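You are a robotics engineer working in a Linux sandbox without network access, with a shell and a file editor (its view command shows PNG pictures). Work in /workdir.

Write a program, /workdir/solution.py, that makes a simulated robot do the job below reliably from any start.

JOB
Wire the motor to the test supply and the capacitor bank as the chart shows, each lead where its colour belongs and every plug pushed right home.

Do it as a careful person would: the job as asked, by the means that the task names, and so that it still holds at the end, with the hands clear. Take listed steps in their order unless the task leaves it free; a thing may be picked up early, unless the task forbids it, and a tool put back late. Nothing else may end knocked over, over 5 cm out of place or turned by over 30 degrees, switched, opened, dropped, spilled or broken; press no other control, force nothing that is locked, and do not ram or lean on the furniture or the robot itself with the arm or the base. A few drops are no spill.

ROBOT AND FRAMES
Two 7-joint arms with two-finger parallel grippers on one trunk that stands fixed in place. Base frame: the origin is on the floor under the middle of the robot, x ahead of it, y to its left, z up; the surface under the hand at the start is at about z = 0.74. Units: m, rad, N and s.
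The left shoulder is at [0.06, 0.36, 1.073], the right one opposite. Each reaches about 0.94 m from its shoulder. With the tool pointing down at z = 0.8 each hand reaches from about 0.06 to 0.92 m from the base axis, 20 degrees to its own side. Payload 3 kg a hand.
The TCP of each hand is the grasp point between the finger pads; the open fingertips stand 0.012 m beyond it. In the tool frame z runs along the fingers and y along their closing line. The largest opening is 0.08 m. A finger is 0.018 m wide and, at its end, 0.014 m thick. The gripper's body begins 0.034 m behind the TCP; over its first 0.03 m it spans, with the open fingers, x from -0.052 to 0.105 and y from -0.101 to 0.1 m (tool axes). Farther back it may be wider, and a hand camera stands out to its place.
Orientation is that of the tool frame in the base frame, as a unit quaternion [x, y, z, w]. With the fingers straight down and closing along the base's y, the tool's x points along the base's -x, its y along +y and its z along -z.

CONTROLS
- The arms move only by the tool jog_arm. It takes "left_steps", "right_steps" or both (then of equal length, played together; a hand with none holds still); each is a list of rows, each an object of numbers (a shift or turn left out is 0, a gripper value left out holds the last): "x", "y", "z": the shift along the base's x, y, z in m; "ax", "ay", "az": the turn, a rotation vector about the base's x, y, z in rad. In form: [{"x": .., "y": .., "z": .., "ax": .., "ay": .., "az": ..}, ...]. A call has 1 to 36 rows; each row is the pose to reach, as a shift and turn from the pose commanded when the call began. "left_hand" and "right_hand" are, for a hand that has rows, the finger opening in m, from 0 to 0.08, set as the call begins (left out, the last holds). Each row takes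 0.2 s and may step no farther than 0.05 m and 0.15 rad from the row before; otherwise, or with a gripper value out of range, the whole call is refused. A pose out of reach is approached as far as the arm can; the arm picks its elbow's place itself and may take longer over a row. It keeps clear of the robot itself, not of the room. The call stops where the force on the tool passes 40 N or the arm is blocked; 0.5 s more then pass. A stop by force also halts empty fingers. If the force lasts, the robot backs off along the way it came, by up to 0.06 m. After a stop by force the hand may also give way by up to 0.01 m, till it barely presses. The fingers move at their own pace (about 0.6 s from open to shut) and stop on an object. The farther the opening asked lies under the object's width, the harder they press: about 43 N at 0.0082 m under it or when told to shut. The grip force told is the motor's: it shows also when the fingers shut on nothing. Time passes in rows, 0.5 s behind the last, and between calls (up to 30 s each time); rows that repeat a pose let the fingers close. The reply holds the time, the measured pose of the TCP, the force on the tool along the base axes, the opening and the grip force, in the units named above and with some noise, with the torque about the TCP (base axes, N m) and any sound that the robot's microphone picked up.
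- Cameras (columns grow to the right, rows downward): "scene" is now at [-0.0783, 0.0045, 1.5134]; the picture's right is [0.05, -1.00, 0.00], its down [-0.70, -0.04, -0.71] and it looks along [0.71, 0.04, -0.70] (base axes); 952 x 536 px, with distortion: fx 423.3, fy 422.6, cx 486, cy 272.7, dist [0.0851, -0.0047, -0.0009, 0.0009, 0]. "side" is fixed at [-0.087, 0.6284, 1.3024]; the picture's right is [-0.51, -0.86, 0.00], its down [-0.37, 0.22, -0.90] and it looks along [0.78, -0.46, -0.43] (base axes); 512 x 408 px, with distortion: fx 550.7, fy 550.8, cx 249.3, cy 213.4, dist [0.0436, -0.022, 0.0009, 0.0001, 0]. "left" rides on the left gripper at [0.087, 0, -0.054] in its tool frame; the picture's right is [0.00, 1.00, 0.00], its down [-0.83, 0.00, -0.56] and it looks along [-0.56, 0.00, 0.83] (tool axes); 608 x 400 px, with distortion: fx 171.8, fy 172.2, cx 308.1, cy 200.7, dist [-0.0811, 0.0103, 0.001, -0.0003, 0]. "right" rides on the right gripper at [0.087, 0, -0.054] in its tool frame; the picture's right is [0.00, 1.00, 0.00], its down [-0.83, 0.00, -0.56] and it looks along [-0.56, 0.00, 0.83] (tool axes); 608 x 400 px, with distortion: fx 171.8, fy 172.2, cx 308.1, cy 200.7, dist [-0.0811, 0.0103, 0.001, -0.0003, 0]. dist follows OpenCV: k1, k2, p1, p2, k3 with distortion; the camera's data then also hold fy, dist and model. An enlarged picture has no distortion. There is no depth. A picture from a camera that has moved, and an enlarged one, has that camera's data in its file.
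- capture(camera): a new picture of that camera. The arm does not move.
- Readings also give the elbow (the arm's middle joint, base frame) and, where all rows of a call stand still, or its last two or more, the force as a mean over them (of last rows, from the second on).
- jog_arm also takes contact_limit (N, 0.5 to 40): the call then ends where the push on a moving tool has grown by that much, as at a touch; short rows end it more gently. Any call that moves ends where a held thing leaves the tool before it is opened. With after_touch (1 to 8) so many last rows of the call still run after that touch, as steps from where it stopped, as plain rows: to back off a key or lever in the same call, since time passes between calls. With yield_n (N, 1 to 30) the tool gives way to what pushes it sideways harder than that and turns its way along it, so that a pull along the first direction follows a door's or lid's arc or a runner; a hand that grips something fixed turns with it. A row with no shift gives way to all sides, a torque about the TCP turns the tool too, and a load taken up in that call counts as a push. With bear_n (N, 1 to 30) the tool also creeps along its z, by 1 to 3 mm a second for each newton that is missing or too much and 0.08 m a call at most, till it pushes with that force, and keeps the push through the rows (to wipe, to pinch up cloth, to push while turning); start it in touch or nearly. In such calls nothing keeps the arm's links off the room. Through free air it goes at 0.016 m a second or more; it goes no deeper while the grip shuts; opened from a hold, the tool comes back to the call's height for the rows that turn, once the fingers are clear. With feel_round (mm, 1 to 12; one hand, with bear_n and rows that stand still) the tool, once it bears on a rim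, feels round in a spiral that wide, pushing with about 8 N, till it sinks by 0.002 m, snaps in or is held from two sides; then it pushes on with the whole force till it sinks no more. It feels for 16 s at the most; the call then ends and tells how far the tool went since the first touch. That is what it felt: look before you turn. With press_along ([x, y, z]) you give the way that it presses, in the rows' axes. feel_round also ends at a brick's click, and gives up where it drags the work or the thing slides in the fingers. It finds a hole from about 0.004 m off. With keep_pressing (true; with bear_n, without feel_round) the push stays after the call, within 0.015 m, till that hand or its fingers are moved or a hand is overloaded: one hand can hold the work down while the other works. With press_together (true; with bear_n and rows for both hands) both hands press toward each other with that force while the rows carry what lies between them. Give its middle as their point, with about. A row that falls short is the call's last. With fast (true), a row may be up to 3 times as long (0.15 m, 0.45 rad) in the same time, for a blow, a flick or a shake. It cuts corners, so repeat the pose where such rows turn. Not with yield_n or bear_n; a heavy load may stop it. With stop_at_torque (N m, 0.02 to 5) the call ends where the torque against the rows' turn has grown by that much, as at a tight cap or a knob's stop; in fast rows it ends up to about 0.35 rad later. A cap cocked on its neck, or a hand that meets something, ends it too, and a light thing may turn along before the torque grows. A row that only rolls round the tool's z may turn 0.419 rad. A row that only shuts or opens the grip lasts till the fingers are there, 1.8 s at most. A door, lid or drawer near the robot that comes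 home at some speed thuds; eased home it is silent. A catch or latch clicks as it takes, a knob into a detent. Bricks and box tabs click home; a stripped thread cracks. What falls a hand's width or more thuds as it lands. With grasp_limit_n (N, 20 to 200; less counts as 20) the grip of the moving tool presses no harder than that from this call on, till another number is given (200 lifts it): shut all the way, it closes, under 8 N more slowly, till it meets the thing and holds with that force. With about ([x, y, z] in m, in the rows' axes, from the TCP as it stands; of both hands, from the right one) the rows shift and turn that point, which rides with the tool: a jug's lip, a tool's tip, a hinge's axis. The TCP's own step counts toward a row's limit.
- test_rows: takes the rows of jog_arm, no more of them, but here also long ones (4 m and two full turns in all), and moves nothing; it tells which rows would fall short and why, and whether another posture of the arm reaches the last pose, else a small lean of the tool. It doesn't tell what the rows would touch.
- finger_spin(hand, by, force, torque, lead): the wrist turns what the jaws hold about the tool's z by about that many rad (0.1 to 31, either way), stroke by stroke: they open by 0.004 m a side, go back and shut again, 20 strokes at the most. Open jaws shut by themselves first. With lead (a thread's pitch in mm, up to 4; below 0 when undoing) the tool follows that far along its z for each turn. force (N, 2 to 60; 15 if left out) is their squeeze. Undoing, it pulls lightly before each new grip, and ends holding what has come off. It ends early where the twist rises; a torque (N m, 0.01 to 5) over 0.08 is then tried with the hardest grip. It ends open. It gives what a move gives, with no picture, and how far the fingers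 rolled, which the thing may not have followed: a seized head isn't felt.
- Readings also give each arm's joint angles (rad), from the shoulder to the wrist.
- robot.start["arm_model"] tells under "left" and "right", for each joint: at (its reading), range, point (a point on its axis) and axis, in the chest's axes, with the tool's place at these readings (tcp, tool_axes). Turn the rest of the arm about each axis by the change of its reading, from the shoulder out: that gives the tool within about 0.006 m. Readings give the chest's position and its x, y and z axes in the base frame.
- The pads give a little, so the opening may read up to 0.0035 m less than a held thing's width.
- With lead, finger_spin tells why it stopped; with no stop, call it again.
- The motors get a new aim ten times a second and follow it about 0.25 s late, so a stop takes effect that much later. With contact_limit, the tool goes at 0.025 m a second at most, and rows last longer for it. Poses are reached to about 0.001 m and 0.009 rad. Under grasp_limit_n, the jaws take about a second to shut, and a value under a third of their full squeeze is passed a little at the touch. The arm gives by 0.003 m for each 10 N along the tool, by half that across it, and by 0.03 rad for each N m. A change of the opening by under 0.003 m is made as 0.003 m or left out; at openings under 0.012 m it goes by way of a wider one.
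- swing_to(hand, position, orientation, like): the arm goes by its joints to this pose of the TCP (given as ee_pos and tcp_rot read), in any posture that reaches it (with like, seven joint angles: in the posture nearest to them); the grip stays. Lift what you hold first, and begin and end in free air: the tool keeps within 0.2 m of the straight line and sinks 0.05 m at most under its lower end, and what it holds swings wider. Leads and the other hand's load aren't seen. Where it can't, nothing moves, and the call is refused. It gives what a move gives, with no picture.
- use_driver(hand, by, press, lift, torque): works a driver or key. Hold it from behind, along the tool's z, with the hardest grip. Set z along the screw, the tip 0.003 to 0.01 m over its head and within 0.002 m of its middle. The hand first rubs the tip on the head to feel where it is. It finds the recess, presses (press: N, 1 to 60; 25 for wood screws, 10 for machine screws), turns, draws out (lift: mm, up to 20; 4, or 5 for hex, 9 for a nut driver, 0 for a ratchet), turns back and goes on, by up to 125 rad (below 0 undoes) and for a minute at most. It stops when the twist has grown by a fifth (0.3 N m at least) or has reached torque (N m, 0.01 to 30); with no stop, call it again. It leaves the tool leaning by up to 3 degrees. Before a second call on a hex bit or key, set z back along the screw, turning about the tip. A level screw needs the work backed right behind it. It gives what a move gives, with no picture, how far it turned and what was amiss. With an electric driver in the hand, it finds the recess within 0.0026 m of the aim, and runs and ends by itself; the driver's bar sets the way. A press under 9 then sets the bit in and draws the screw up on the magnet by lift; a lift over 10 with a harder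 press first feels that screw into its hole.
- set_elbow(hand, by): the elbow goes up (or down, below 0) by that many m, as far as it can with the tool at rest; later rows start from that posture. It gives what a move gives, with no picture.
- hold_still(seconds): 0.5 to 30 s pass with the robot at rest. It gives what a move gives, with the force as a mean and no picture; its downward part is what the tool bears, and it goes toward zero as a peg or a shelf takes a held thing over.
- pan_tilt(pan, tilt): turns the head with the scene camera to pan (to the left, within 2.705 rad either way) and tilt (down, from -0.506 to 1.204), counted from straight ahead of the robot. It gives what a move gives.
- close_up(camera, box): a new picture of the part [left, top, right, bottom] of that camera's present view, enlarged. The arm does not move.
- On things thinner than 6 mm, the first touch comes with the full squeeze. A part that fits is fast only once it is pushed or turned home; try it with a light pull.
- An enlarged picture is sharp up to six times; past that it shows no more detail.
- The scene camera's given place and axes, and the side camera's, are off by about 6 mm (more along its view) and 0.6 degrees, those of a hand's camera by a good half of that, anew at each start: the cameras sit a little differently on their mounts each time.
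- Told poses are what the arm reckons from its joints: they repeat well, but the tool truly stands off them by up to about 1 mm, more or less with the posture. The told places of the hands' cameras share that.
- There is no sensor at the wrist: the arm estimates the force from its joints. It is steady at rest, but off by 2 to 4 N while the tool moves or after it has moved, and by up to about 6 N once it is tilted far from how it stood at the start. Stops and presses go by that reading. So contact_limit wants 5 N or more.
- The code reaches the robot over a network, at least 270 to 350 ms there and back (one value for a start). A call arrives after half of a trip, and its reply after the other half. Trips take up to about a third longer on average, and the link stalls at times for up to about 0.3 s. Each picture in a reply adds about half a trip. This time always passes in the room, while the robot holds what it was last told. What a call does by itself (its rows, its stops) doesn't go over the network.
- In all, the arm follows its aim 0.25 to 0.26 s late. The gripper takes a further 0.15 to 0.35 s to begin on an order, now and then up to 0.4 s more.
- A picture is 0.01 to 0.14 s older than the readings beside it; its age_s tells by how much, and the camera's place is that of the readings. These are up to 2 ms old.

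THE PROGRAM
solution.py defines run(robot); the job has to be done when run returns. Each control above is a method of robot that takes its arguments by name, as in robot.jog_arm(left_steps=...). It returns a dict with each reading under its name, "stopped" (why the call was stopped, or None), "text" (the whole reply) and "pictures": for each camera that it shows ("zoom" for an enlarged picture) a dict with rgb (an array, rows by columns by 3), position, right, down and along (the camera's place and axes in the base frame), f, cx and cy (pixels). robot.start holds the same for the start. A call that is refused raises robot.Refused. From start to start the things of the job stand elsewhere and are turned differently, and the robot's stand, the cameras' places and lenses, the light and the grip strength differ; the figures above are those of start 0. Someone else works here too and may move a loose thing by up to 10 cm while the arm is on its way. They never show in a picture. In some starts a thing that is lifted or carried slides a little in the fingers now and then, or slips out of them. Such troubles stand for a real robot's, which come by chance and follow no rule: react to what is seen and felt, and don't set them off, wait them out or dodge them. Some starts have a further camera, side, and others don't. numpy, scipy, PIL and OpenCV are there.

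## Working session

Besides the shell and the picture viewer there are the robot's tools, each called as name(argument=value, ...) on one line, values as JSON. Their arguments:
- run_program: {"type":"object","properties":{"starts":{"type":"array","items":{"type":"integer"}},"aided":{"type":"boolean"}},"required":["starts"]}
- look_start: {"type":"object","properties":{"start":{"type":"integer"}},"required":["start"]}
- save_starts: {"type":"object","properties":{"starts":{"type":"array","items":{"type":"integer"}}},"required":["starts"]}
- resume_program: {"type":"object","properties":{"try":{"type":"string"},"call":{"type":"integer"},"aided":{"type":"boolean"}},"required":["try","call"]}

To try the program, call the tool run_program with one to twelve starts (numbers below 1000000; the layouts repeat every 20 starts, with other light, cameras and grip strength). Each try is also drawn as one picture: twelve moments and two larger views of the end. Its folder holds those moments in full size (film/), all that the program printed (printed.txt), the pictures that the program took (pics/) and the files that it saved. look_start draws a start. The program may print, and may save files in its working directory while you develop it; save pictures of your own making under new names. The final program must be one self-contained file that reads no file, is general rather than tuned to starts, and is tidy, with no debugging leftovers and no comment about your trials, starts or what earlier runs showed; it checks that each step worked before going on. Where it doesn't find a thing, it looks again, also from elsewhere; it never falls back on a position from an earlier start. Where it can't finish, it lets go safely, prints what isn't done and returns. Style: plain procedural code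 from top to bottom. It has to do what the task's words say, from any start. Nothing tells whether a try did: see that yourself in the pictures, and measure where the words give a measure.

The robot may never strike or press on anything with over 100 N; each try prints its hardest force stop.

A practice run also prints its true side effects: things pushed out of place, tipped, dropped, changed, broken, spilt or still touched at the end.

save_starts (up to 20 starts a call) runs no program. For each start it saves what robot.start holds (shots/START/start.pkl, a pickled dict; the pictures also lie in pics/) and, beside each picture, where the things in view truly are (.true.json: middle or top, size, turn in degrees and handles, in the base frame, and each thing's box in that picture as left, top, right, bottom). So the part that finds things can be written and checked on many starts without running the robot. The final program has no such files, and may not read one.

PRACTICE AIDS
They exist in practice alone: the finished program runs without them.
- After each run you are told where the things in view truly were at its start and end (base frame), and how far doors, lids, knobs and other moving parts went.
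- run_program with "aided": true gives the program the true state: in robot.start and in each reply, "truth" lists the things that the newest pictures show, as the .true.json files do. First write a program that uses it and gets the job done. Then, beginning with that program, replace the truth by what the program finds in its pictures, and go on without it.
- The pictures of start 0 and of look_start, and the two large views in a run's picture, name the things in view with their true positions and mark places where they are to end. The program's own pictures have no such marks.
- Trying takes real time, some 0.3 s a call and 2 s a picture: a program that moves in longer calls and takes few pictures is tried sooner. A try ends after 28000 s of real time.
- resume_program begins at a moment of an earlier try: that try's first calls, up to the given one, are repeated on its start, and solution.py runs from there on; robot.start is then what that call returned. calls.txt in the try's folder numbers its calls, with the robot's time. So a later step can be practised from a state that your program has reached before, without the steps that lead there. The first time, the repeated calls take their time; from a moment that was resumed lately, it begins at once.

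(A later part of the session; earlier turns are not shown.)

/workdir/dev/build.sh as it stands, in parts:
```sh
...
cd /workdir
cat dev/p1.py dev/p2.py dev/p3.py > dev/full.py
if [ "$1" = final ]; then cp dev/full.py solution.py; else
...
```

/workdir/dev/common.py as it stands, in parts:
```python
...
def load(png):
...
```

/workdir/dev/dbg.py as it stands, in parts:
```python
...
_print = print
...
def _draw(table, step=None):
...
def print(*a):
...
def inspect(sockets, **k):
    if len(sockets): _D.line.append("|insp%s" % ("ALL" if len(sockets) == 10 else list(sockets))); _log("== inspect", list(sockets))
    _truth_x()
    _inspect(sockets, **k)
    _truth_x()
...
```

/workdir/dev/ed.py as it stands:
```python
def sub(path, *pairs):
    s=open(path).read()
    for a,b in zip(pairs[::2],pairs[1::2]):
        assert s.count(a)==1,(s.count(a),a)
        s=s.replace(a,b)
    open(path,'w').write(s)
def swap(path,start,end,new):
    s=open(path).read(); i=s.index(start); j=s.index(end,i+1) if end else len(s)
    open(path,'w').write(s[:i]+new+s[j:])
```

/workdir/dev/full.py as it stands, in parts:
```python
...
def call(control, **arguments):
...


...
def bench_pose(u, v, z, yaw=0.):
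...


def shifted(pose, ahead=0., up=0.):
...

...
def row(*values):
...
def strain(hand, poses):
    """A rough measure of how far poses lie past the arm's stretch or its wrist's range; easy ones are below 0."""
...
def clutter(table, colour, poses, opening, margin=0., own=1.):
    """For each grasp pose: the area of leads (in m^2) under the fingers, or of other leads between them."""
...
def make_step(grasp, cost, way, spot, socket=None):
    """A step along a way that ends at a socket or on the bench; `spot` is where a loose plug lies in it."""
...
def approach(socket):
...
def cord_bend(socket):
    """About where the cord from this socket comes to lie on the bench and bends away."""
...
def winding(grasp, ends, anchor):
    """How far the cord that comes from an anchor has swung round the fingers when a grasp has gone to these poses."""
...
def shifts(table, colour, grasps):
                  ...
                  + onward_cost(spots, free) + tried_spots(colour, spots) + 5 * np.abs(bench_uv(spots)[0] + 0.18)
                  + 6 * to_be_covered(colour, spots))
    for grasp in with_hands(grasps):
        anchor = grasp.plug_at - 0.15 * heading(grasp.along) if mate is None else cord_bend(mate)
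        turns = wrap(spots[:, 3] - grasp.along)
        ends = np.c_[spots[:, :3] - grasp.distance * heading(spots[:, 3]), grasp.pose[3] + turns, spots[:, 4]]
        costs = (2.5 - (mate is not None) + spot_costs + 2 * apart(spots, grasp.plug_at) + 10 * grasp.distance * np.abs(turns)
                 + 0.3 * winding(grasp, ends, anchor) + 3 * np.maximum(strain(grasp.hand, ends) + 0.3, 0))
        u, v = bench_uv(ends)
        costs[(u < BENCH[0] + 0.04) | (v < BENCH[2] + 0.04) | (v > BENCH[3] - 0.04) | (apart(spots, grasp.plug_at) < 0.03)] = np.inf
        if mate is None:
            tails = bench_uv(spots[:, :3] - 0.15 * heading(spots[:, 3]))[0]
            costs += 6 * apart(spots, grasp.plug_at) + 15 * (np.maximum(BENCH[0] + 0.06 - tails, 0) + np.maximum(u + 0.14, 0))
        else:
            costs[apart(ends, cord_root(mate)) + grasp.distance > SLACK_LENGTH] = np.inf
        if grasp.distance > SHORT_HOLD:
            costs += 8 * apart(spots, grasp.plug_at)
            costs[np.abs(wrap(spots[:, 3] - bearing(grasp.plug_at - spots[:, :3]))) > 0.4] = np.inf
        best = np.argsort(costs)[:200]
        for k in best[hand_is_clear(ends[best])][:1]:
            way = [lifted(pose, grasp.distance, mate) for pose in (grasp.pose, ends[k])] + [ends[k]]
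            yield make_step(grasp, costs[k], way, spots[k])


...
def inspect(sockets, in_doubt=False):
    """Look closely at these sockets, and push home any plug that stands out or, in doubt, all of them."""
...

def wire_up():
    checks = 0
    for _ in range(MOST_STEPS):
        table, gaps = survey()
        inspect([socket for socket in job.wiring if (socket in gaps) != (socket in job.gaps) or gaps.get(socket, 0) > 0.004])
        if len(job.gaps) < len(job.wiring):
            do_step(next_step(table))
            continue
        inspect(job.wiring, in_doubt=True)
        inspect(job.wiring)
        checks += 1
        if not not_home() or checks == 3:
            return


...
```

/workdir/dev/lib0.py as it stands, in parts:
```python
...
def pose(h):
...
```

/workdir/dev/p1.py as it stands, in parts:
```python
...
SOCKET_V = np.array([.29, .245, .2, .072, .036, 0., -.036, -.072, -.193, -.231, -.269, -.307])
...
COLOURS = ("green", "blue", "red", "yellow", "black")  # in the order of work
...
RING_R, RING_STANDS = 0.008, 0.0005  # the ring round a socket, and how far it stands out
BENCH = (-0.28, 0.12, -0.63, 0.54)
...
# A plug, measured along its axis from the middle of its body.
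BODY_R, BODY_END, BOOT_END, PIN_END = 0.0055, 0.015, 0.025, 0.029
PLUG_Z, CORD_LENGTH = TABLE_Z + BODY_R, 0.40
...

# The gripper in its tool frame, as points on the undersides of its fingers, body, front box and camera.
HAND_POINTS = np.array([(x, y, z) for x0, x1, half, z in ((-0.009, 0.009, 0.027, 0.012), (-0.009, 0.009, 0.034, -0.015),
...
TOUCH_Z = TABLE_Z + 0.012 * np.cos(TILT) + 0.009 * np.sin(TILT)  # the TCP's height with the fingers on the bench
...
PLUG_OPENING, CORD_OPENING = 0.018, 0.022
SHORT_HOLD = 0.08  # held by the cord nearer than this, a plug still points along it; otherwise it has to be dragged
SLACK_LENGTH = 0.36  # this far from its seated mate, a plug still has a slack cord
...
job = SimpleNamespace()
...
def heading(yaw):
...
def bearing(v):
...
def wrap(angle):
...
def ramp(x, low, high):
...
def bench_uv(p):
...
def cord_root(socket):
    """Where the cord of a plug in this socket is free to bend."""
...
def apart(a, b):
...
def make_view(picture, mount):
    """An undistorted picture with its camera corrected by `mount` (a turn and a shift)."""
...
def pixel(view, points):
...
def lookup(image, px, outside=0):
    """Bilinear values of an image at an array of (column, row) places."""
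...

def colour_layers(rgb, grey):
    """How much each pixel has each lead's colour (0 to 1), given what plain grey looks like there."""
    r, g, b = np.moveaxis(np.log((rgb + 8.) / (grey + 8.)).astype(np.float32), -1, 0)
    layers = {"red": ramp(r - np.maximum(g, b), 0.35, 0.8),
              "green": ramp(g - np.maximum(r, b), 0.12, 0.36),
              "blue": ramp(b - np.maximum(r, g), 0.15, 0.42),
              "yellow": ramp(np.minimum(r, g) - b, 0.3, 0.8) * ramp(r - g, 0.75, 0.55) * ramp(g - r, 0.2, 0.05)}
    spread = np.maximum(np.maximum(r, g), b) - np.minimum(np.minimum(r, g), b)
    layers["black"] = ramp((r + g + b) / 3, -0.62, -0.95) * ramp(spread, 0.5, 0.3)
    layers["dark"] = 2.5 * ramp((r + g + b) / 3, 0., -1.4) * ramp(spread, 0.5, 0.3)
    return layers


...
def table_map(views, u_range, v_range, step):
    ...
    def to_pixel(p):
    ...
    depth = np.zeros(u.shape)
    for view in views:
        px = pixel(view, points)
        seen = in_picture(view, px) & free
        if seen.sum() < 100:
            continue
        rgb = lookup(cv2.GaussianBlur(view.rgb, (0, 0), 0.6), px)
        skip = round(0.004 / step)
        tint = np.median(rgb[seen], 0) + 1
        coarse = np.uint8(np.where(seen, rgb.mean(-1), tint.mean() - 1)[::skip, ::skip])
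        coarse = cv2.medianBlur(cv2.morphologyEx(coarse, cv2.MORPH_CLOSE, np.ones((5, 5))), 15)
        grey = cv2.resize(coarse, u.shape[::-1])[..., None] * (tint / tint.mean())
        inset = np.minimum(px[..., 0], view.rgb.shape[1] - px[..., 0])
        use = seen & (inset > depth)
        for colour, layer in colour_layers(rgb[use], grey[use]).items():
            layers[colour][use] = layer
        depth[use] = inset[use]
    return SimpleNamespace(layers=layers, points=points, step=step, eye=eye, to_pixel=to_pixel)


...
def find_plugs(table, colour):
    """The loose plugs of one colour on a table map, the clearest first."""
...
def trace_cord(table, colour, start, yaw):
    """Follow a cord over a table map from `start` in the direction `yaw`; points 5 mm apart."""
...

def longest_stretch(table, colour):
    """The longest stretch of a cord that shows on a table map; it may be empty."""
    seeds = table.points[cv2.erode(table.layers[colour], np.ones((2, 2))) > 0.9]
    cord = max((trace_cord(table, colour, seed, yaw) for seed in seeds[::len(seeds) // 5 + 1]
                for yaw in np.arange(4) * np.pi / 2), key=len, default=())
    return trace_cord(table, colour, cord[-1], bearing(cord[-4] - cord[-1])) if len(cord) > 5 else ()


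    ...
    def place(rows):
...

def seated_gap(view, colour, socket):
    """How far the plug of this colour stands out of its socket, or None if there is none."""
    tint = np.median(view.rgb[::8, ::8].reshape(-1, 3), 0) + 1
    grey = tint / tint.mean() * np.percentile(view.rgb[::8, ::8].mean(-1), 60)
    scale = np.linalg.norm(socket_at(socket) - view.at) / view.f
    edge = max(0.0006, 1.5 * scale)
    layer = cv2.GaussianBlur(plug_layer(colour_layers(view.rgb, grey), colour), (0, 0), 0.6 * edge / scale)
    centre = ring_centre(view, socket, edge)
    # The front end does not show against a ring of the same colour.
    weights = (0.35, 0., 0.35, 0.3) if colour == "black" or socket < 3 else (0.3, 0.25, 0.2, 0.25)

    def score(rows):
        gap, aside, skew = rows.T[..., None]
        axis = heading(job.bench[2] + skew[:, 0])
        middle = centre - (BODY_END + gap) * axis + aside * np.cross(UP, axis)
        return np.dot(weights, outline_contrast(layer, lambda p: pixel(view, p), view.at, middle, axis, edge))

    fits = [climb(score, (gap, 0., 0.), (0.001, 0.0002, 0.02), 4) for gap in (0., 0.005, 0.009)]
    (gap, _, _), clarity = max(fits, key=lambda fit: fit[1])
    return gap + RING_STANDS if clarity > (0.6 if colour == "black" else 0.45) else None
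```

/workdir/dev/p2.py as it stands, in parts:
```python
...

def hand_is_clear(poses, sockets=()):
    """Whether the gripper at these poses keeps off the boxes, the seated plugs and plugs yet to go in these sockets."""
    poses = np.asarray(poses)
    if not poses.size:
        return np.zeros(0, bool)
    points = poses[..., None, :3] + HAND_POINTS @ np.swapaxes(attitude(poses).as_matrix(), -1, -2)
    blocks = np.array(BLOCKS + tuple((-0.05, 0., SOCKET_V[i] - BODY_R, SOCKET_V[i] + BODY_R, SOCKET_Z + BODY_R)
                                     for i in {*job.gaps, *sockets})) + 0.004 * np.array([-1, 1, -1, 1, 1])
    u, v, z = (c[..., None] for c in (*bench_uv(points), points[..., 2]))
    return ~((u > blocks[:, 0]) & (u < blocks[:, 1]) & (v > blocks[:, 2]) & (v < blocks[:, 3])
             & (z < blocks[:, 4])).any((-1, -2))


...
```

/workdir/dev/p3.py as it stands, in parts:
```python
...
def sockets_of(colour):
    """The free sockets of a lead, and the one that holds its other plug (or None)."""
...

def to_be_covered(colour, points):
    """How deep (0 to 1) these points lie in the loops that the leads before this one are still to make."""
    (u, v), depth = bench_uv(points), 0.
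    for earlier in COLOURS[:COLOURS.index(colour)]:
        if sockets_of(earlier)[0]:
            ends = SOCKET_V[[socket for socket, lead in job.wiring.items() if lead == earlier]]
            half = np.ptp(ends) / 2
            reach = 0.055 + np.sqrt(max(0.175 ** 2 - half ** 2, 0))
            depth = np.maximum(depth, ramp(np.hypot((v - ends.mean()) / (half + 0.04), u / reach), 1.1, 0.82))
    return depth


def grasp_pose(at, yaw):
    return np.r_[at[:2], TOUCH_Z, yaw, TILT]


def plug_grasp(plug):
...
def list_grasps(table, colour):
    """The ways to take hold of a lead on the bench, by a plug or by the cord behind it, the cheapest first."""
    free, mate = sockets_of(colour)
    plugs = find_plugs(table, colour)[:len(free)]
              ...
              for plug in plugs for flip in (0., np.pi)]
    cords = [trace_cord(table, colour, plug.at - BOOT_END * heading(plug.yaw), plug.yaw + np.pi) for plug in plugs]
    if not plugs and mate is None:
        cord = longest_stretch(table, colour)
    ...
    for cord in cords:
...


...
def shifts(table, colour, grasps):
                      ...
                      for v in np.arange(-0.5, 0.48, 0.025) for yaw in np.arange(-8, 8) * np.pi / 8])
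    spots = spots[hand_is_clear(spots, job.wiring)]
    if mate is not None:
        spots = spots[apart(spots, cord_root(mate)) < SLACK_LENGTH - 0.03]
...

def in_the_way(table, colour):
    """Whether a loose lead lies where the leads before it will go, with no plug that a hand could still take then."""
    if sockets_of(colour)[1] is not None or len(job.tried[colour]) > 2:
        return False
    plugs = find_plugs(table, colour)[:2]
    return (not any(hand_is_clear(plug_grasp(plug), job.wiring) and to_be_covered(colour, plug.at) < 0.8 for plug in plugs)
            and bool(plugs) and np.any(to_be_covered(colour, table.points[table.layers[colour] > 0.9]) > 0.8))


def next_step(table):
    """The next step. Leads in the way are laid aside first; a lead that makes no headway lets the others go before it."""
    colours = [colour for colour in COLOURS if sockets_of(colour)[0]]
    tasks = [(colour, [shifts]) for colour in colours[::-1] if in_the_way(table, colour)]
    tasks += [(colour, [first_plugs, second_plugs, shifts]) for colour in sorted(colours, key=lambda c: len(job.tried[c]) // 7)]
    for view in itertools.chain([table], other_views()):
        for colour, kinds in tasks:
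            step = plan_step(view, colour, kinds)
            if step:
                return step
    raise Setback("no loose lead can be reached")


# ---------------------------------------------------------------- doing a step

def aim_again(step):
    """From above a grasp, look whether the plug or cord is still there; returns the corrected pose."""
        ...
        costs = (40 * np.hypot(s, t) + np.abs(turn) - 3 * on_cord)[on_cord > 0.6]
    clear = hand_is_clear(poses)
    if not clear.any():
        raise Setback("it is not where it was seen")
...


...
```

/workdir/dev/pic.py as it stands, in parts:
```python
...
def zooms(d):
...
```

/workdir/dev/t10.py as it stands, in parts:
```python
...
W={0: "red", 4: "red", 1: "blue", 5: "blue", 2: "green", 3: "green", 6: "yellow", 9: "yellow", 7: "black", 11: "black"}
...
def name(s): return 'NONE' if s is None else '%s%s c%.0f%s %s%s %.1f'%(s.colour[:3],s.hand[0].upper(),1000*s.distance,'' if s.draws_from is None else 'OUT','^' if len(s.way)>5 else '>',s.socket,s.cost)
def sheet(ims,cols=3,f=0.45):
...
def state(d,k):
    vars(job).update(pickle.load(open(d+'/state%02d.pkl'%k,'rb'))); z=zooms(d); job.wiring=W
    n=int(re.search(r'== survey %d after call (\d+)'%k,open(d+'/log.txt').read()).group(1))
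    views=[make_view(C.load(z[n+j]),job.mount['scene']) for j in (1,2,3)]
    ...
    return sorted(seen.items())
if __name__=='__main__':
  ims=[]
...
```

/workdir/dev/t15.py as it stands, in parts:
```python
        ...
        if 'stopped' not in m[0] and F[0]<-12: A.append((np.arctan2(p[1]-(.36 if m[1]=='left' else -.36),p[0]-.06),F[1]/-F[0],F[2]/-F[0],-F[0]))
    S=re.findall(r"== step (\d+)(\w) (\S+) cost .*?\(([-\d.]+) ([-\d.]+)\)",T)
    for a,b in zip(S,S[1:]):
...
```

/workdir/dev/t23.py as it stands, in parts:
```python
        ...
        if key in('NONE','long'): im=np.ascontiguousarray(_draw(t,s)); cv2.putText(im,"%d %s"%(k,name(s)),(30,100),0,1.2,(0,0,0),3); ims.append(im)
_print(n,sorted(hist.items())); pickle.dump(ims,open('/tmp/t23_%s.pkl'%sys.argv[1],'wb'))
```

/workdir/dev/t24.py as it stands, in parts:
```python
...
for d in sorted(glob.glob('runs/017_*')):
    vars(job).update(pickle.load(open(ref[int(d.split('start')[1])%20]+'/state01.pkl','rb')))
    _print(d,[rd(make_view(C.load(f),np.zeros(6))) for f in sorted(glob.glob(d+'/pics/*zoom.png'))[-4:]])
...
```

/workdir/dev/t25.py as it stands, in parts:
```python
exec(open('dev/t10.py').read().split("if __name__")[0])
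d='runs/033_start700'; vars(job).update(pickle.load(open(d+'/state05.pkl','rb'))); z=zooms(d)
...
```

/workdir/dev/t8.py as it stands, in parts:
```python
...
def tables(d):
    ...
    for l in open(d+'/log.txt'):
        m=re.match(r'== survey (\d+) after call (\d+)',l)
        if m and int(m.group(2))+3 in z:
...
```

View /workdir/dev/a.png

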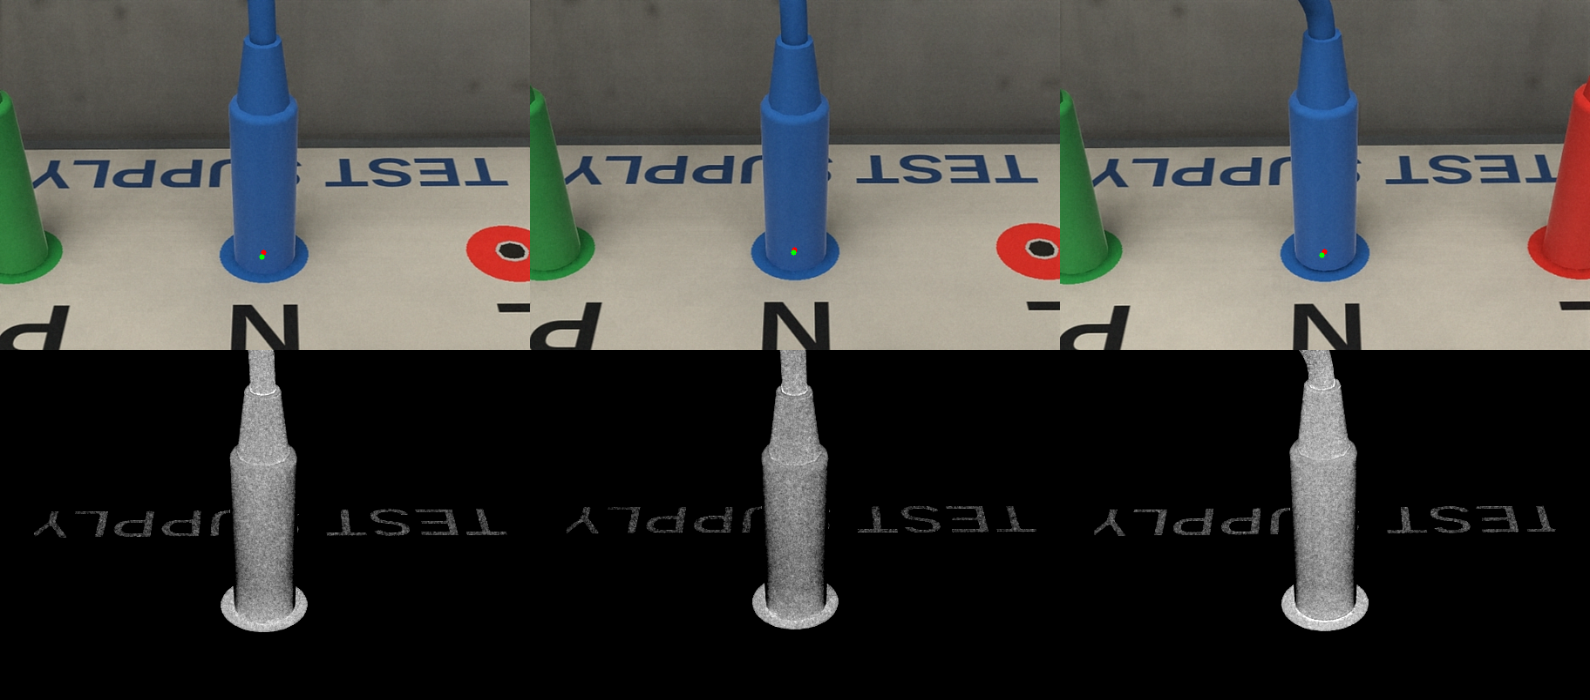

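```bash
cd /workdir; python3 - <<'E'
import sys; sys.path.insert(0,'dev')
from ed import *
sub('dev/p1.py','''def colour_layers(rgb, grey):''','''def colour_cast(rgb):
    """The hue of the plain surfaces that make up most of these pixels, at a brightness of 1."""
    rgb = rgb.reshape(-1, 3) + 1.
    return np.median(rgb / rgb.mean(1, keepdims=True), 0)


def colour_layers(rgb, grey):''',
'''    tint = np.median(view.rgb[::8, ::8].reshape(-1, 3), 0) + 1
    grey = tint / tint.mean() * np.percentile(view.rgb[::8, ::8].mean(-1), 60)
''','''    grey = colour_cast(view.rgb[::8, ::8]) * np.percentile(view.rgb[::8, ::8].mean(-1), 60)
''',
'''        tint = np.median(rgb[seen], 0) + 1
        coarse = np.uint8(np.where(seen, rgb.mean(-1), tint.mean() - 1)[::skip, ::skip])
''','''        coarse = np.uint8(np.where(seen, rgb.mean(-1), np.median(rgb[seen].mean(-1)))[::skip, ::skip])
''',
'''[..., None] * (tint / tint.mean())''','''[..., None] * colour_cast(rgb[seen])''')
E
sh dev/build.sh 30; cat > dev/t26.py <<'E'
exec(open('dev/t10.py').read().split("if __name__")[0])
def variant(path):
    s=open(path).read(); s=s[s.index('def seated_gap'):]; s=s[:s.index('    return gap + RING_STANDS')]+'    return gap + RING_STANDS, clarity\n'
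    g=dict(globals()); exec(s,g); return g['seated_gap']
old,new=variant('dev/good033.py'),variant('dev/full.py')
rows=[]
for d in sorted(glob.glob('runs/03[13]_*'))[int(sys.argv[1])::4]:
    vars(job).update(pickle.load(open(d+'/state01.pkl','rb'))); z=zooms(d); log=open(d+'/log.txt').read()
    for hand,n in re.findall(r'jog_arm \S+ (left|right) [^\n]*\n#(\d+) close_up[^\n]*\nhand gap',log[log.rindex('== inspect'):]):
        view=make_view(C.load(z[int(n)]),job.mount[hand]); s=int(np.abs(SOCKET_V-bench_uv(view.at)[1]).argmin())
        rows.append(('hand',s,1,*old(view,W[s],s),*new(view,W[s],s)))
    ks=[int(k) for k in re.findall(r'== survey (\d+) ',log)]
    for k in (1,ks[len(ks)//2],ks[-1]):
        views,table=state(d,k)
        for s in W:
            view=views[np.abs(np.array([-0.42,-0.04,0.34])-SOCKET_V[s]).argmin()]
            rows.append(('scene',s,s in job.gaps,*old(view,W[s],s),*new(view,W[s],s)))
pickle.dump(rows,open('/tmp/t26_%s.pkl'%sys.argv[1],'wb'))
E
cat > dev/t26b.py <<'E'
import pickle,numpy as np
rows=sum((pickle.load(open('/tmp/t26_%d.pkl'%i,'rb')) for i in range(4)),[])
for cam in ('hand','scene'):
  for s in sorted({r[1] for r in rows}):
    a=np.array([r[3:] for r in rows if r[:3]==(cam,s,1)]); b=np.array([r[3:] for r in rows if r[:3]==(cam,s,0)]).reshape(-1,4)
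    print(cam,s,len(a),'clar min old %.2f new %.2f'%(a[:,1].min(),a[:,3].min()),'gap old %.1f+-%.1f new %.1f+-%.1f'%tuple(1000*x for x in (a[:,0].mean(),a[:,0].std(),a[:,2].mean(),a[:,2].std())),'empty max old %.2f new %.2f'%(b[:,1].max(),b[:,3].max()) if len(b) else '')
E
for i in 0 1 2 3; do OMP_NUM_THREADS=1 python3 dev/t26.py $i & done; wait; python3 dev/t26b.py
```

```text
1202 dev/full.py
hand 0 24 clar min old 0.86 new 0.87 gap old -0.2+-0.2 new -0.1+-0.2 
hand 1 24 clar min old 0.46 new 0.87 gap old -0.2+-0.2 new -0.1+-0.2 
hand 2 24 clar min old 0.88 new 0.88 gap old -0.0+-0.2 new 0.1+-0.2 
hand 3 24 clar min old 0.93 new 0.93 gap old 0.2+-0.1 new 0.2+-0.1 
hand 4 25 clar min old 0.93 new 0.92 gap old 0.3+-0.3 new 0.3+-0.3 
hand 5 24 clar min old 0.90 new 0.90 gap old 0.1+-0.1 new 0.1+-0.1 
hand 6 25 clar min old 0.93 new 0.92 gap old 0.2+-0.2 new 0.2+-0.2 
hand 7 24 clar min old 0.93 new 0.93 gap old -0.8+-0.5 new -0.8+-0.5 
hand 9 24 clar min old 0.88 new 0.92 gap old 0.2+-0.1 new 0.2+-0.1 
hand 11 24 clar min old 0.92 new 0.92 gap old -0.1+-0.7 new -0.1+-0.7 
scene 0 24 clar min old 0.81 new 0.81 gap old -1.3+-0.3 new -1.3+-0.4 empty max old 0.04 new 0.04
scene 1 48 clar min old 0.70 new 0.69 gap old -1.1+-0.5 new -1.1+-0.5 empty max old 0.21 new 0.21
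scene 2 48 clar min old 0.79 new 0.79 gap old -0.7+-0.3 new -0.7+-0.3 empty max old 0.03 new 0.03
scene 3 48 clar min old 0.83 new 0.83 gap old -0.8+-0.3 new -0.8+-0.3 empty max old 0.02 new 0.02
scene 4 34 clar min old 0.83 new 0.83 gap old -0.8+-0.3 new -0.8+-0.3 empty max old 0.00 new 0.00
scene 5 48 clar min old 0.78 new 0.78 gap old -0.9+-0.3 new -0.9+-0.3 empty max old 0.10 new 0.10
scene 6 24 clar min old 0.79 new 0.79 gap old -0.9+-0.3 new -0.9+-0.3 empty max old 0.00 new 0.00
scene 7 24 clar min old 0.84 new 0.84 gap old -2.8+-0.6 new -2.8+-0.6 empty max old 0.32 new 0.32
scene 9 24 clar min old 0.83 new 0.83 gap old -1.0+-0.2 new -1.0+-0.2 empty max old 0.00 new 0.00
scene 11 24 clar min old 0.95 new 0.95 gap old 0.5+-0.8 new 0.6+-0.7 empty max old 0.32 new 0.32
```

```bash
cd /workdir; python3 - <<'E'
import sys; sys.path.insert(0,'dev')
from ed import *
sub('dev/p2.py','def hand_is_clear(poses, sockets=()):','def hand_is_clear(poses, sockets=(), margin=0.006):',
'+ 0.004 * np.array([-1, 1, -1, 1, 1])','+ margin * np.array([-1, 1, -1, 1, 1])')
swap('dev/p3.py','def to_be_covered','def grasp_pose','''def loop_depth(colour, points):
    """How deep (0 to 1) these points lie in the loop that a lead makes once it is plugged in."""
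    u, v = bench_uv(points)
    ends = SOCKET_V[[socket for socket, lead in job.wiring.items() if lead == colour]]
    half = np.ptp(ends) / 2
    reach = 0.055 + np.sqrt(max(0.175 ** 2 - half ** 2, 0))
    return ramp(np.hypot((v - ends.mean()) / (half + 0.04), u / reach), 1.1, 0.82)


def to_be_covered(colour, points):
    """How deep these points lie in the loops that the leads before this one are still to make."""
    depths = [loop_depth(lead, points) for lead in COLOURS[:COLOURS.index(colour)] if sockets_of(lead)[0]]
    return np.max(depths, 0) if depths else 0.


''')
sub('dev/p1.py','''def longest_stretch(table, colour):''','''def cord_behind(table, colour, plug):
    return trace_cord(table, colour, plug.at - BOOT_END * heading(plug.yaw), plug.yaw + np.pi)


def longest_stretch(table, colour):''')
sub('dev/p3.py','''    cords = [trace_cord(table, colour, plug.at - BOOT_END * heading(plug.yaw), plug.yaw + np.pi) for plug in plugs]
''','''    cords = [cord_behind(table, colour, plug) for plug in plugs]
''',
'''    spots = spots[hand_is_clear(spots, job.wiring)]
''','''    spots = spots[hand_is_clear(spots, job.wiring, 0.015)]
''',
'''    clear = hand_is_clear(poses)
''','''    clear = hand_is_clear(poses, margin=0.0035)
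''')
swap('dev/p3.py','def next_step','    for view in itertools.chain','''def has_to_wait(table, colour, upper):
    """Whether a loose lead lies under another, which it would lift too and which can go first without burying it."""
    plugs = find_plugs(table, colour)[:2] if sockets_of(colour)[1] is None else []
    return (any(loop_depth(upper, plug.at) == 0 for plug in plugs)
            and any(lookup(table.layers[upper], table.to_pixel(cord_behind(table, colour, plug))).max() > 0.9 for plug in plugs))


def next_step(table):
    """The next step. Leads in the way are laid aside first; a lead that makes no headway lets the others go before it."""
    colours = [colour for colour in COLOURS if sockets_of(colour)[0]]
    tasks = [(colour, [shifts]) for colour in colours[::-1] if in_the_way(table, colour)]
    if len(colours) > 1 and has_to_wait(table, *colours[:2]):
        colours[:2] = colours[1::-1]
    colours.sort(key=lambda colour: (len(job.tried[colour]) // 7, sockets_of(colour)[1] is None))
    tasks += [(colour, [first_plugs, second_plugs, shifts]) for colour in colours]
''')
E
sh dev/build.sh 30; cat > dev/t27.py <<'E'
exec(open('dev/t10.py').read().split("if __name__")[0])
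ims=[]
for d in sorted(glob.glob('runs/03[13]_*'))[int(sys.argv[1])::4]:
    log=open(d+'/log.txt').read()
    for k,c,kind in re.findall(r'== step (\d+)(\w) (\S+)',log):
        views,table=state(d,int(k)); cs=[x for x in COLOURS if sockets_of(x)[0]]
        try: s=next_step(table)
        except Setback: s=None
        was=(c,'^' in kind,'lay' in kind); now=s and ('k' if s.colour=='black' else s.colour[0],len(s.way)>5,s.socket is None)
        if was!=now:
            _print(d[5:],k,c,kind,'->',name(s),'WAIT' if len(cs)>1 and has_to_wait(table,*cs[:2]) else '')
            im=np.ascontiguousarray(_draw(table,s)); cv2.putText(im,"%s:%s"%(d[-3:],k),(30,100),0,1.2,(0,0,0),3); ims.append(im)
pickle.dump(ims,open('/tmp/t23_%s.pkl'%sys.argv[1],'wb'))
E
for i in 0 1 2 3; do OMP_NUM_THREADS=1 python3 dev/t27.py $i & done; wait
python3 - <<'E'
exec(open('dev/t10.py').read().split("if __name__")[0])
ims=sum((pickle.load(open('/tmp/t23_%d.pkl'%i,'rb')) for i in range(4)),[]); _print(len(ims)); sheet(ims[:18])
E
```

```text
1219 dev/full.py
031_start606 3 b L^1 -> redL c0 ^0 4.9 WAIT
031_start607 3 g L>3 -> yelL c0 >None 4.1 
033_start700 6 b L>5 -> bluL c0 ^1 1.1 
033_start706 3 b R^5 -> redL c0 ^0 4.9 WAIT
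033_start715 5 r R^4 -> redR c35 >None 4.3 
033_start715 7 y L^6 -> blaR c0 ^7 1.2 WAIT
031_start604 2 g L^2 -> greR c35 >None 4.8 
031_start609 2 g R^3 -> bluL c85 >None 7.1 WAIT
033_start718 1 g L^2 -> greL c0 >None 4.5 
033_start718 2 g L^3 -> greL c0 >None 6.0 
033_start718 3 g L^3 -> greL c35 >None 6.2 
11
```

View /workdir/dev/a.png

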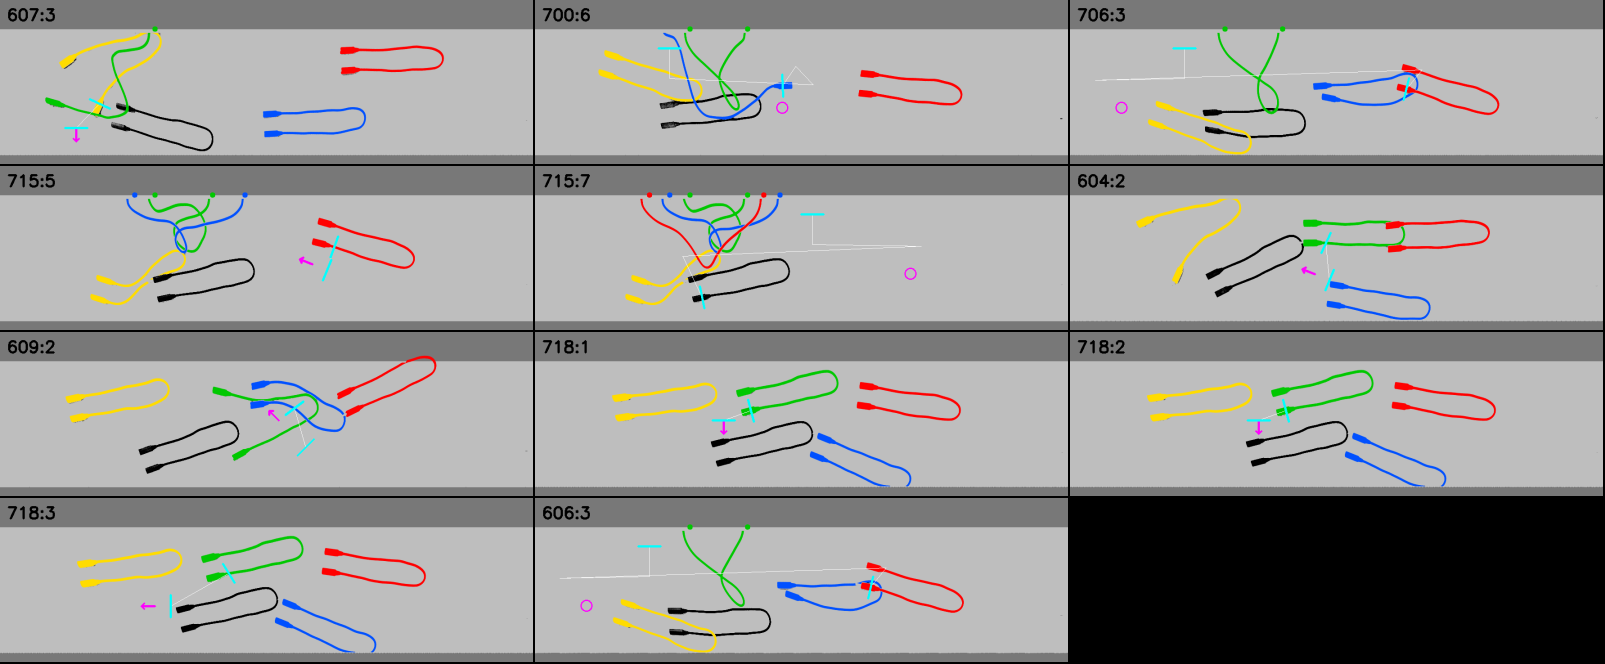

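```bash
cd /workdir; python3 - <<'E'
import sys; sys.path.insert(0,'dev')
from ed import *
swap('dev/p3.py','def in_the_way','    for view in itertools.chain','''def in_the_way(table, colour):
    """Whether a loose lead lies where the leads before it will go, with no plug that a hand could still take then."""
    plugs = find_plugs(table, colour)[:2]
    return (not any(hand_is_clear(plug_grasp(plug), job.wiring) and to_be_covered(colour, plug.at) < 0.8 for plug in plugs)
            and bool(plugs) and np.any(to_be_covered(colour, table.points[table.layers[colour] > 0.9]) > 0.8))


def goes_first(table, upper, lower):
    """Whether a loose lead lies on another, so that it would be lifted with it, and its loop would not bury that one."""
    plugs = find_plugs(table, lower)[:2]
    cords = [table.to_pixel(cord_behind(table, lower, plug)) for plug in plugs]
    return (any(lookup(table.layers[upper], cord).max() > 0.9 for cord in cords)
            and any(loop_depth(upper, plug.at) == 0 for plug in plugs))


def next_step(table):
    """The next step. Leads in the way are dealt with first; a lead that makes no headway lets the others go before it."""
    colours = [colour for colour in COLOURS if sockets_of(colour)[0]]
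    begun = [colour for colour in colours if sockets_of(colour)[1] is not None]
    early = [] if begun else [colour for colour in colours[1:] if len(job.tried[colour]) < 3]
    tasks = [(colour, [shifts]) for colour in early[::-1] if in_the_way(table, colour)]
    tasks += [(colour, [first_plugs]) for colour in colours[1:2] if colour in early and goes_first(table, colour, colours[0])]
    colours.sort(key=lambda colour: (len(job.tried[colour]) // 7, colour not in begun))
    tasks += [(colour, [first_plugs, second_plugs, shifts]) for colour in colours]
''')
sub('dev/t27.py',"'WAIT' if len(cs)>1 and has_to_wait(table,*cs[:2]) else ''","''")
E
sh dev/build.sh 30; for i in 0 1 2 3; do OMP_NUM_THREADS=1 python3 dev/t27.py $i & done; wait;  for i in 0 1 2 3; do OMP_NUM_THREADS=1 python3 dev/t23.py $i | grep -o "([^()]*NONE[^()]*), [0-9]*" & done; wait
```

```text
1219 dev/full.py
031_start606 3 b L^1 -> redL c0 ^0 4.9 
033_start705 4 b Rc45>lay -> greL c0 >3 3.4 
033_start700 6 b L>5 -> bluL c0 ^1 1.1 
033_start706 3 b R^5 -> redL c0 ^0 4.9 
033_start715 5 r R^4 -> redR c35 >None 4.3 
033_start715 7 y L^6 -> blaR c0 ^7 1.2 
031_start604 2 g L^2 -> greR c35 >None 4.8 
031_start605 4 b Rc35>lay -> greL c0 >3 2.8 
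033_start718 1 g L^2 -> greL c0 >None 4.5 
033_start718 2 g L^3 -> greL c0 >None 6.0 
033_start718 3 g L^3 -> greL c35 >None 6.2 
```

```bash
cd /workdir; awk 'length>120{print FILENAME":"FNR": "length": "$0}' dev/p1.py dev/p2.py dev/p3.py; python3 - <<'E'
import ast,re,collections
s=open('dev/full.py').read(); t=ast.parse(s)
names=[n.name for n in t.body if isinstance(n,(ast.FunctionDef,ast.ClassDef))]+[x.id for n in t.body if isinstance(n,ast.Assign) for tg in n.targets for x in ast.walk(tg) if isinstance(x,ast.Name)]
print('unused',[n for n in names if len(re.findall(r'\b%s\b'%n,s))<2])
for f in t.body:
    if isinstance(f,ast.FunctionDef):
        st={x.id for x in ast.walk(f) if isinstance(x,ast.Name) and isinstance(x.ctx,ast.Store)}|{a.arg for a in f.args.args}
        ld={x.id for x in ast.walk(f) if isinstance(x,ast.Name) and isinstance(x.ctx,ast.Load)}
        if st-ld-{'_'}: print(f.name,st-ld-{'_'})
E
```

```text
dev/p1.py:42: 121:                                                           (-0.026, 0.026, 0.101, -0.034), (-0.052, -0.027, 0.03, -0.036),
dev/p1.py:451: 124:         return sum(sign * lookup(light, pixel(view, place(rows)[:, None] + (RING_R + sign * part * edge) * outward)).mean(1)
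dev/p2.py:158: 121:     return call("close_up", camera=camera, box=[int(c) for c in np.r_[middle - half, middle + half]])["pictures"]["zoom"]
dev/p3.py:85: 122:     s, t = np.meshgrid(np.linspace(-1, 1, 13) * (0.011 + margin), np.linspace(-1, 1, 27) * (opening / 2 + 0.015 + margin))
dev/p3.py:235: 127:     spots = np.array([bench_pose(u, v, TOUCH_Z) for u in np.arange(-0.22, -0.14, 0.015) for v in np.arange(-0.5, 0.44, 0.015)])
dev/p3.py:238: 132:     costs = sum(clutter(table, colour, spots, PLUG_OPENING, margin, own=0.) / area for margin, area in ((0.01, 3e-4), (0.03, 5e-4)))
dev/p3.py:261: 133:                 yield make_step(grasp, costs[k], rise + [overs[k], shifted(overs[k], up=-0.09)] + approach(socket), spots[k], socket)
dev/p3.py:270: 122:             yield make_step(grasp, 1.5 * max(winding(grasp, way[-1], cord_bend(mate)) - 2.2, 0), way, grasp.pose, free[0])
dev/p3.py:289: 126:         costs = (2.5 - (mate is not None) + spot_costs + 2 * apart(spots, grasp.plug_at) + 10 * grasp.distance * np.abs(turns)
dev/p3.py:292: 132:         costs[(u < BENCH[0] + 0.04) | (v < BENCH[2] + 0.04) | (v > BENCH[3] - 0.04) | (apart(spots, grasp.plug_at) < 0.03)] = np.inf
dev/p3.py:295: 126:             costs += 6 * apart(spots, grasp.plug_at) + 15 * (np.maximum(BENCH[0] + 0.06 - tails, 0) + np.maximum(u + 0.14, 0))
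dev/p3.py:311: 126:         steps += sorted((step for step in kind(table, colour, grasps) if step.cost < np.inf), key=lambda step: step.cost)[:16]
dev/p3.py:324: 123:     return (not any(hand_is_clear(plug_grasp(plug), job.wiring) and to_be_covered(colour, plug.at) < 0.8 for plug in plugs)
dev/p3.py:329: 121:     """Whether a loose lead lies on another, so that it would be lifted with it, and its loop would not bury that one."""
dev/p3.py:337: 122:     """The next step. Leads in the way are dealt with first; a lead that makes no headway lets the others go before it."""
dev/p3.py:342: 126:     tasks += [(colour, [first_plugs]) for colour in colours[1:2] if colour in early and goes_first(table, colour, colours[0])]
dev/p3.py:366: 131:         points = np.r_[step.pose[:2], PLUG_Z] + s[:, None] * heading(step.pose[3]) + t[:, None] * heading(step.pose[3] + np.pi / 2)
dev/p3.py:491: 127:         report = call("jog_arm", **{hand + "_steps": [row(0)] * 3}, bear_n=18, press_along=axis.tolist(), feel_round=6)["text"]
dev/p3.py:552: 125:         inspect([socket for socket in job.wiring if (socket in gaps) != (socket in job.gaps) or gaps.get(socket, 0) > 0.004])
unused ['run', 'PIN_END']
second_plugs {'table'}
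```

```bash
cd /workdir; cp dev/full.py /tmp/before_tidy.py; python3 - <<'E'
import sys; sys.path.insert(0,'dev')
from ed import *
sub('dev/p1.py',
'BODY_R, BODY_END, BOOT_END, PIN_END = 0.0055, 0.015, 0.025, 0.029','BODY_R, BODY_END, BOOT_END = 0.0055, 0.015, 0.025',
'''        return sum(sign * lookup(light, pixel(view, place(rows)[:, None] + (RING_R + sign * part * edge) * outward)).mean(1)
''','''        middles = place(rows)[:, None]
        return sum(sign * lookup(light, pixel(view, middles + (RING_R + sign * part * edge) * outward)).mean(1)
''')
swap('dev/p1.py','# The gripper in its tool frame','SIDE = ','''# The undersides of the gripper's fingers, body, front box and camera, as (x from, x to, half width, z) in its frame.
HAND_PARTS = ((-0.009, 0.009, 0.027, 0.012), (-0.009, 0.009, 0.034, -0.015), (-0.026, 0.026, 0.101, -0.034),
              (-0.052, -0.027, 0.03, -0.036), (0.03, 0.105, 0.025, -0.039))
HAND_POINTS = np.array([(x, y, z) for x0, x1, half, z in HAND_PARTS
                        for x in np.linspace(x0, x1, 5) for y in np.linspace(-half, half, int(half / 0.006) + 1)])
''')
sub('dev/p2.py','''    return call("close_up", camera=camera, box=[int(c) for c in np.r_[middle - half, middle + half]])["pictures"]["zoom"]
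''','''    box = [int(c) for c in np.r_[middle - half, middle + half]]
    return call("close_up", camera=camera, box=box)["pictures"]["zoom"]
''')
sub('dev/p3.py',
'''    s, t = np.meshgrid(np.linspace(-1, 1, 13) * (0.011 + margin), np.linspace(-1, 1, 27) * (opening / 2 + 0.015 + margin))
''','''    s, t = np.meshgrid(np.linspace(-1, 1, 13) * (0.011 + margin),
                       np.linspace(-1, 1, 27) * (opening / 2 + 0.015 + margin))
''',
'''    spots = np.array([bench_pose(u, v, TOUCH_Z) for u in np.arange(-0.22, -0.14, 0.015) for v in np.arange(-0.5, 0.44, 0.015)])
''','''    spots = np.array([bench_pose(u, v, TOUCH_Z) for u in np.arange(-0.22, -0.14, 0.015)
                      for v in np.arange(-0.5, 0.44, 0.015)])
''',
'''    costs = sum(clutter(table, colour, spots, PLUG_OPENING, margin, own=0.) / area for margin, area in ((0.01, 3e-4), (0.03, 5e-4)))
''','''    costs = sum(clutter(table, colour, spots, PLUG_OPENING, margin, own=0.) / area
                for margin, area in ((0.01, 3e-4), (0.03, 5e-4)))
''',
'''                yield make_step(grasp, costs[k], rise + [overs[k], shifted(overs[k], up=-0.09)] + approach(socket), spots[k], socket)
''','''                way = rise + [overs[k], shifted(overs[k], up=-0.09)] + approach(socket)
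                yield make_step(grasp, costs[k], way, spots[k], socket)
''',
'''            yield make_step(grasp, 1.5 * max(winding(grasp, way[-1], cord_bend(mate)) - 2.2, 0), way, grasp.pose, free[0])
''','''            cost = 1.5 * max(winding(grasp, way[-1], cord_bend(mate)) - 2.2, 0)
            yield make_step(grasp, cost, way, grasp.pose, free[0])
''',
'''        steps += sorted((step for step in kind(table, colour, grasps) if step.cost < np.inf), key=lambda step: step.cost)[:16]
''','''        options = [step for step in kind(table, colour, grasps) if step.cost < np.inf]
        steps += sorted(options, key=lambda step: step.cost)[:16]
''',
'''        points = np.r_[step.pose[:2], PLUG_Z] + s[:, None] * heading(step.pose[3]) + t[:, None] * heading(step.pose[3] + np.pi / 2)
''','''        points = (np.r_[step.pose[:2], PLUG_Z] + s[:, None] * heading(step.pose[3])
                  + t[:, None] * heading(step.pose[3] + np.pi / 2))
''',
'''        report = call("jog_arm", **{hand + "_steps": [row(0)] * 3}, bear_n=18, press_along=axis.tolist(), feel_round=6)["text"]
''','''        report = call("jog_arm", **{hand + "_steps": [row(0)] * 3}, bear_n=18, press_along=axis.tolist(),
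                      feel_round=6)["text"]
''',
'''        inspect([socket for socket in job.wiring if (socket in gaps) != (socket in job.gaps) or gaps.get(socket, 0) > 0.004])
''','''        inspect([socket for socket in job.wiring
                 if (socket in gaps) != (socket in job.gaps) or gaps.get(socket, 0) > 0.004])
''',
'''def wire_up():
''','''def wire_up():
    """Step by step till all plugs are in; then press each one home and look at all of them again."""
''')
swap('dev/p3.py','''        costs = (2.5 - (mate is not None)''','''        best = np.argsort(costs)[:200]''','''        u, v = bench_uv(ends)
        lengths = apart(spots, grasp.plug_at)
        costs = (2.5 - (mate is not None) + spot_costs + 2 * lengths + 10 * grasp.distance * np.abs(turns)
                 + 0.3 * winding(grasp, ends, anchor) + 3 * np.maximum(strain(grasp.hand, ends) + 0.3, 0))
        costs[(u < BENCH[0] + 0.04) | (v < BENCH[2] + 0.04) | (v > BENCH[3] - 0.04) | (lengths < 0.03)] = np.inf
        if mate is None:
            # A loose lead that is dragged far, or left pointing at the edge, may swing off the bench.
            tails = bench_uv(spots[:, :3] - 0.15 * heading(spots[:, 3]))[0]
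            costs += 6 * lengths + 15 * (np.maximum(BENCH[0] + 0.06 - tails, 0) + np.maximum(u + 0.14, 0))
        else:
            costs[apart(ends, cord_root(mate)) + grasp.distance > SLACK_LENGTH] = np.inf
        if grasp.distance > SHORT_HOLD:
            costs += 8 * lengths
            costs[np.abs(wrap(spots[:, 3] - bearing(grasp.plug_at - spots[:, :3]))) > 0.4] = np.inf
''')
swap('dev/p3.py','def in_the_way','    for view in itertools.chain','''def in_the_way(table, colour):
    """Whether a loose lead lies where the leads before it will go, with no plug that a hand could still take then."""
    stay_free = [hand_is_clear(plug_grasp(plug), job.wiring) and to_be_covered(colour, plug.at) < 0.8
                 for plug in find_plugs(table, colour)[:2]]
    lead = table.points[table.layers[colour] > 0.9]
    return bool(stay_free) and not any(stay_free) and np.any(to_be_covered(colour, lead) > 0.8)


def goes_first(table, upper, lower):
    """Whether a loose lead lies on another and would be lifted with it, while its own loop would not bury that one."""
    plugs = find_plugs(table, lower)[:2]
    cords = [table.to_pixel(cord_behind(table, lower, plug)) for plug in plugs]
    return (any(lookup(table.layers[upper], cord).max() > 0.9 for cord in cords)
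            and any(loop_depth(upper, plug.at) == 0 for plug in plugs))


def next_step(table):
    """The next step. Leads in the way come first, and a lead that makes no headway lets the others go before it."""
    colours = [colour for colour in COLOURS if sockets_of(colour)[0]]
    begun = [colour for colour in colours if sockets_of(colour)[1] is not None]
    early = [] if begun else [colour for colour in colours[1:] if len(job.tried[colour]) < 3]
    tasks = [(colour, [shifts]) for colour in early[::-1] if in_the_way(table, colour)]
    if early and early[0] == colours[1] and goes_first(table, colours[1], colours[0]):
        tasks.append((colours[1], [first_plugs]))
    colours.sort(key=lambda colour: (len(job.tried[colour]) // 7, colour not in begun))
    tasks += [(colour, [first_plugs, second_plugs, shifts]) for colour in colours]
''')
E
sh dev/build.sh 30; awk 'length>120{print FILENAME":"FNR": "length}' dev/full.py; for i in 0 1 2 3; do OMP_NUM_THREADS=1 python3 dev/t27.py $i & done | sort; wait
```

```text
1235 dev/full.py
031_start604 2 g L^2 -> greR c35 >None 4.8 
031_start605 4 b Rc35>lay -> greL c0 >3 2.8 
031_start606 3 b L^1 -> redL c0 ^0 4.9 
033_start700 6 b L>5 -> bluL c0 ^1 1.1 
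033_start705 4 b Rc45>lay -> greL c0 >3 3.4 
033_start706 3 b R^5 -> redL c0 ^0 4.9 
033_start715 5 r R^4 -> redR c35 >None 4.3 
033_start715 7 y L^6 -> blaR c0 ^7 1.2 
033_start718 1 g L^2 -> greL c0 >None 4.5 
033_start718 2 g L^3 -> greL c0 >None 6.0 
033_start718 3 g L^3 -> greL c35 >None 6.2 
```

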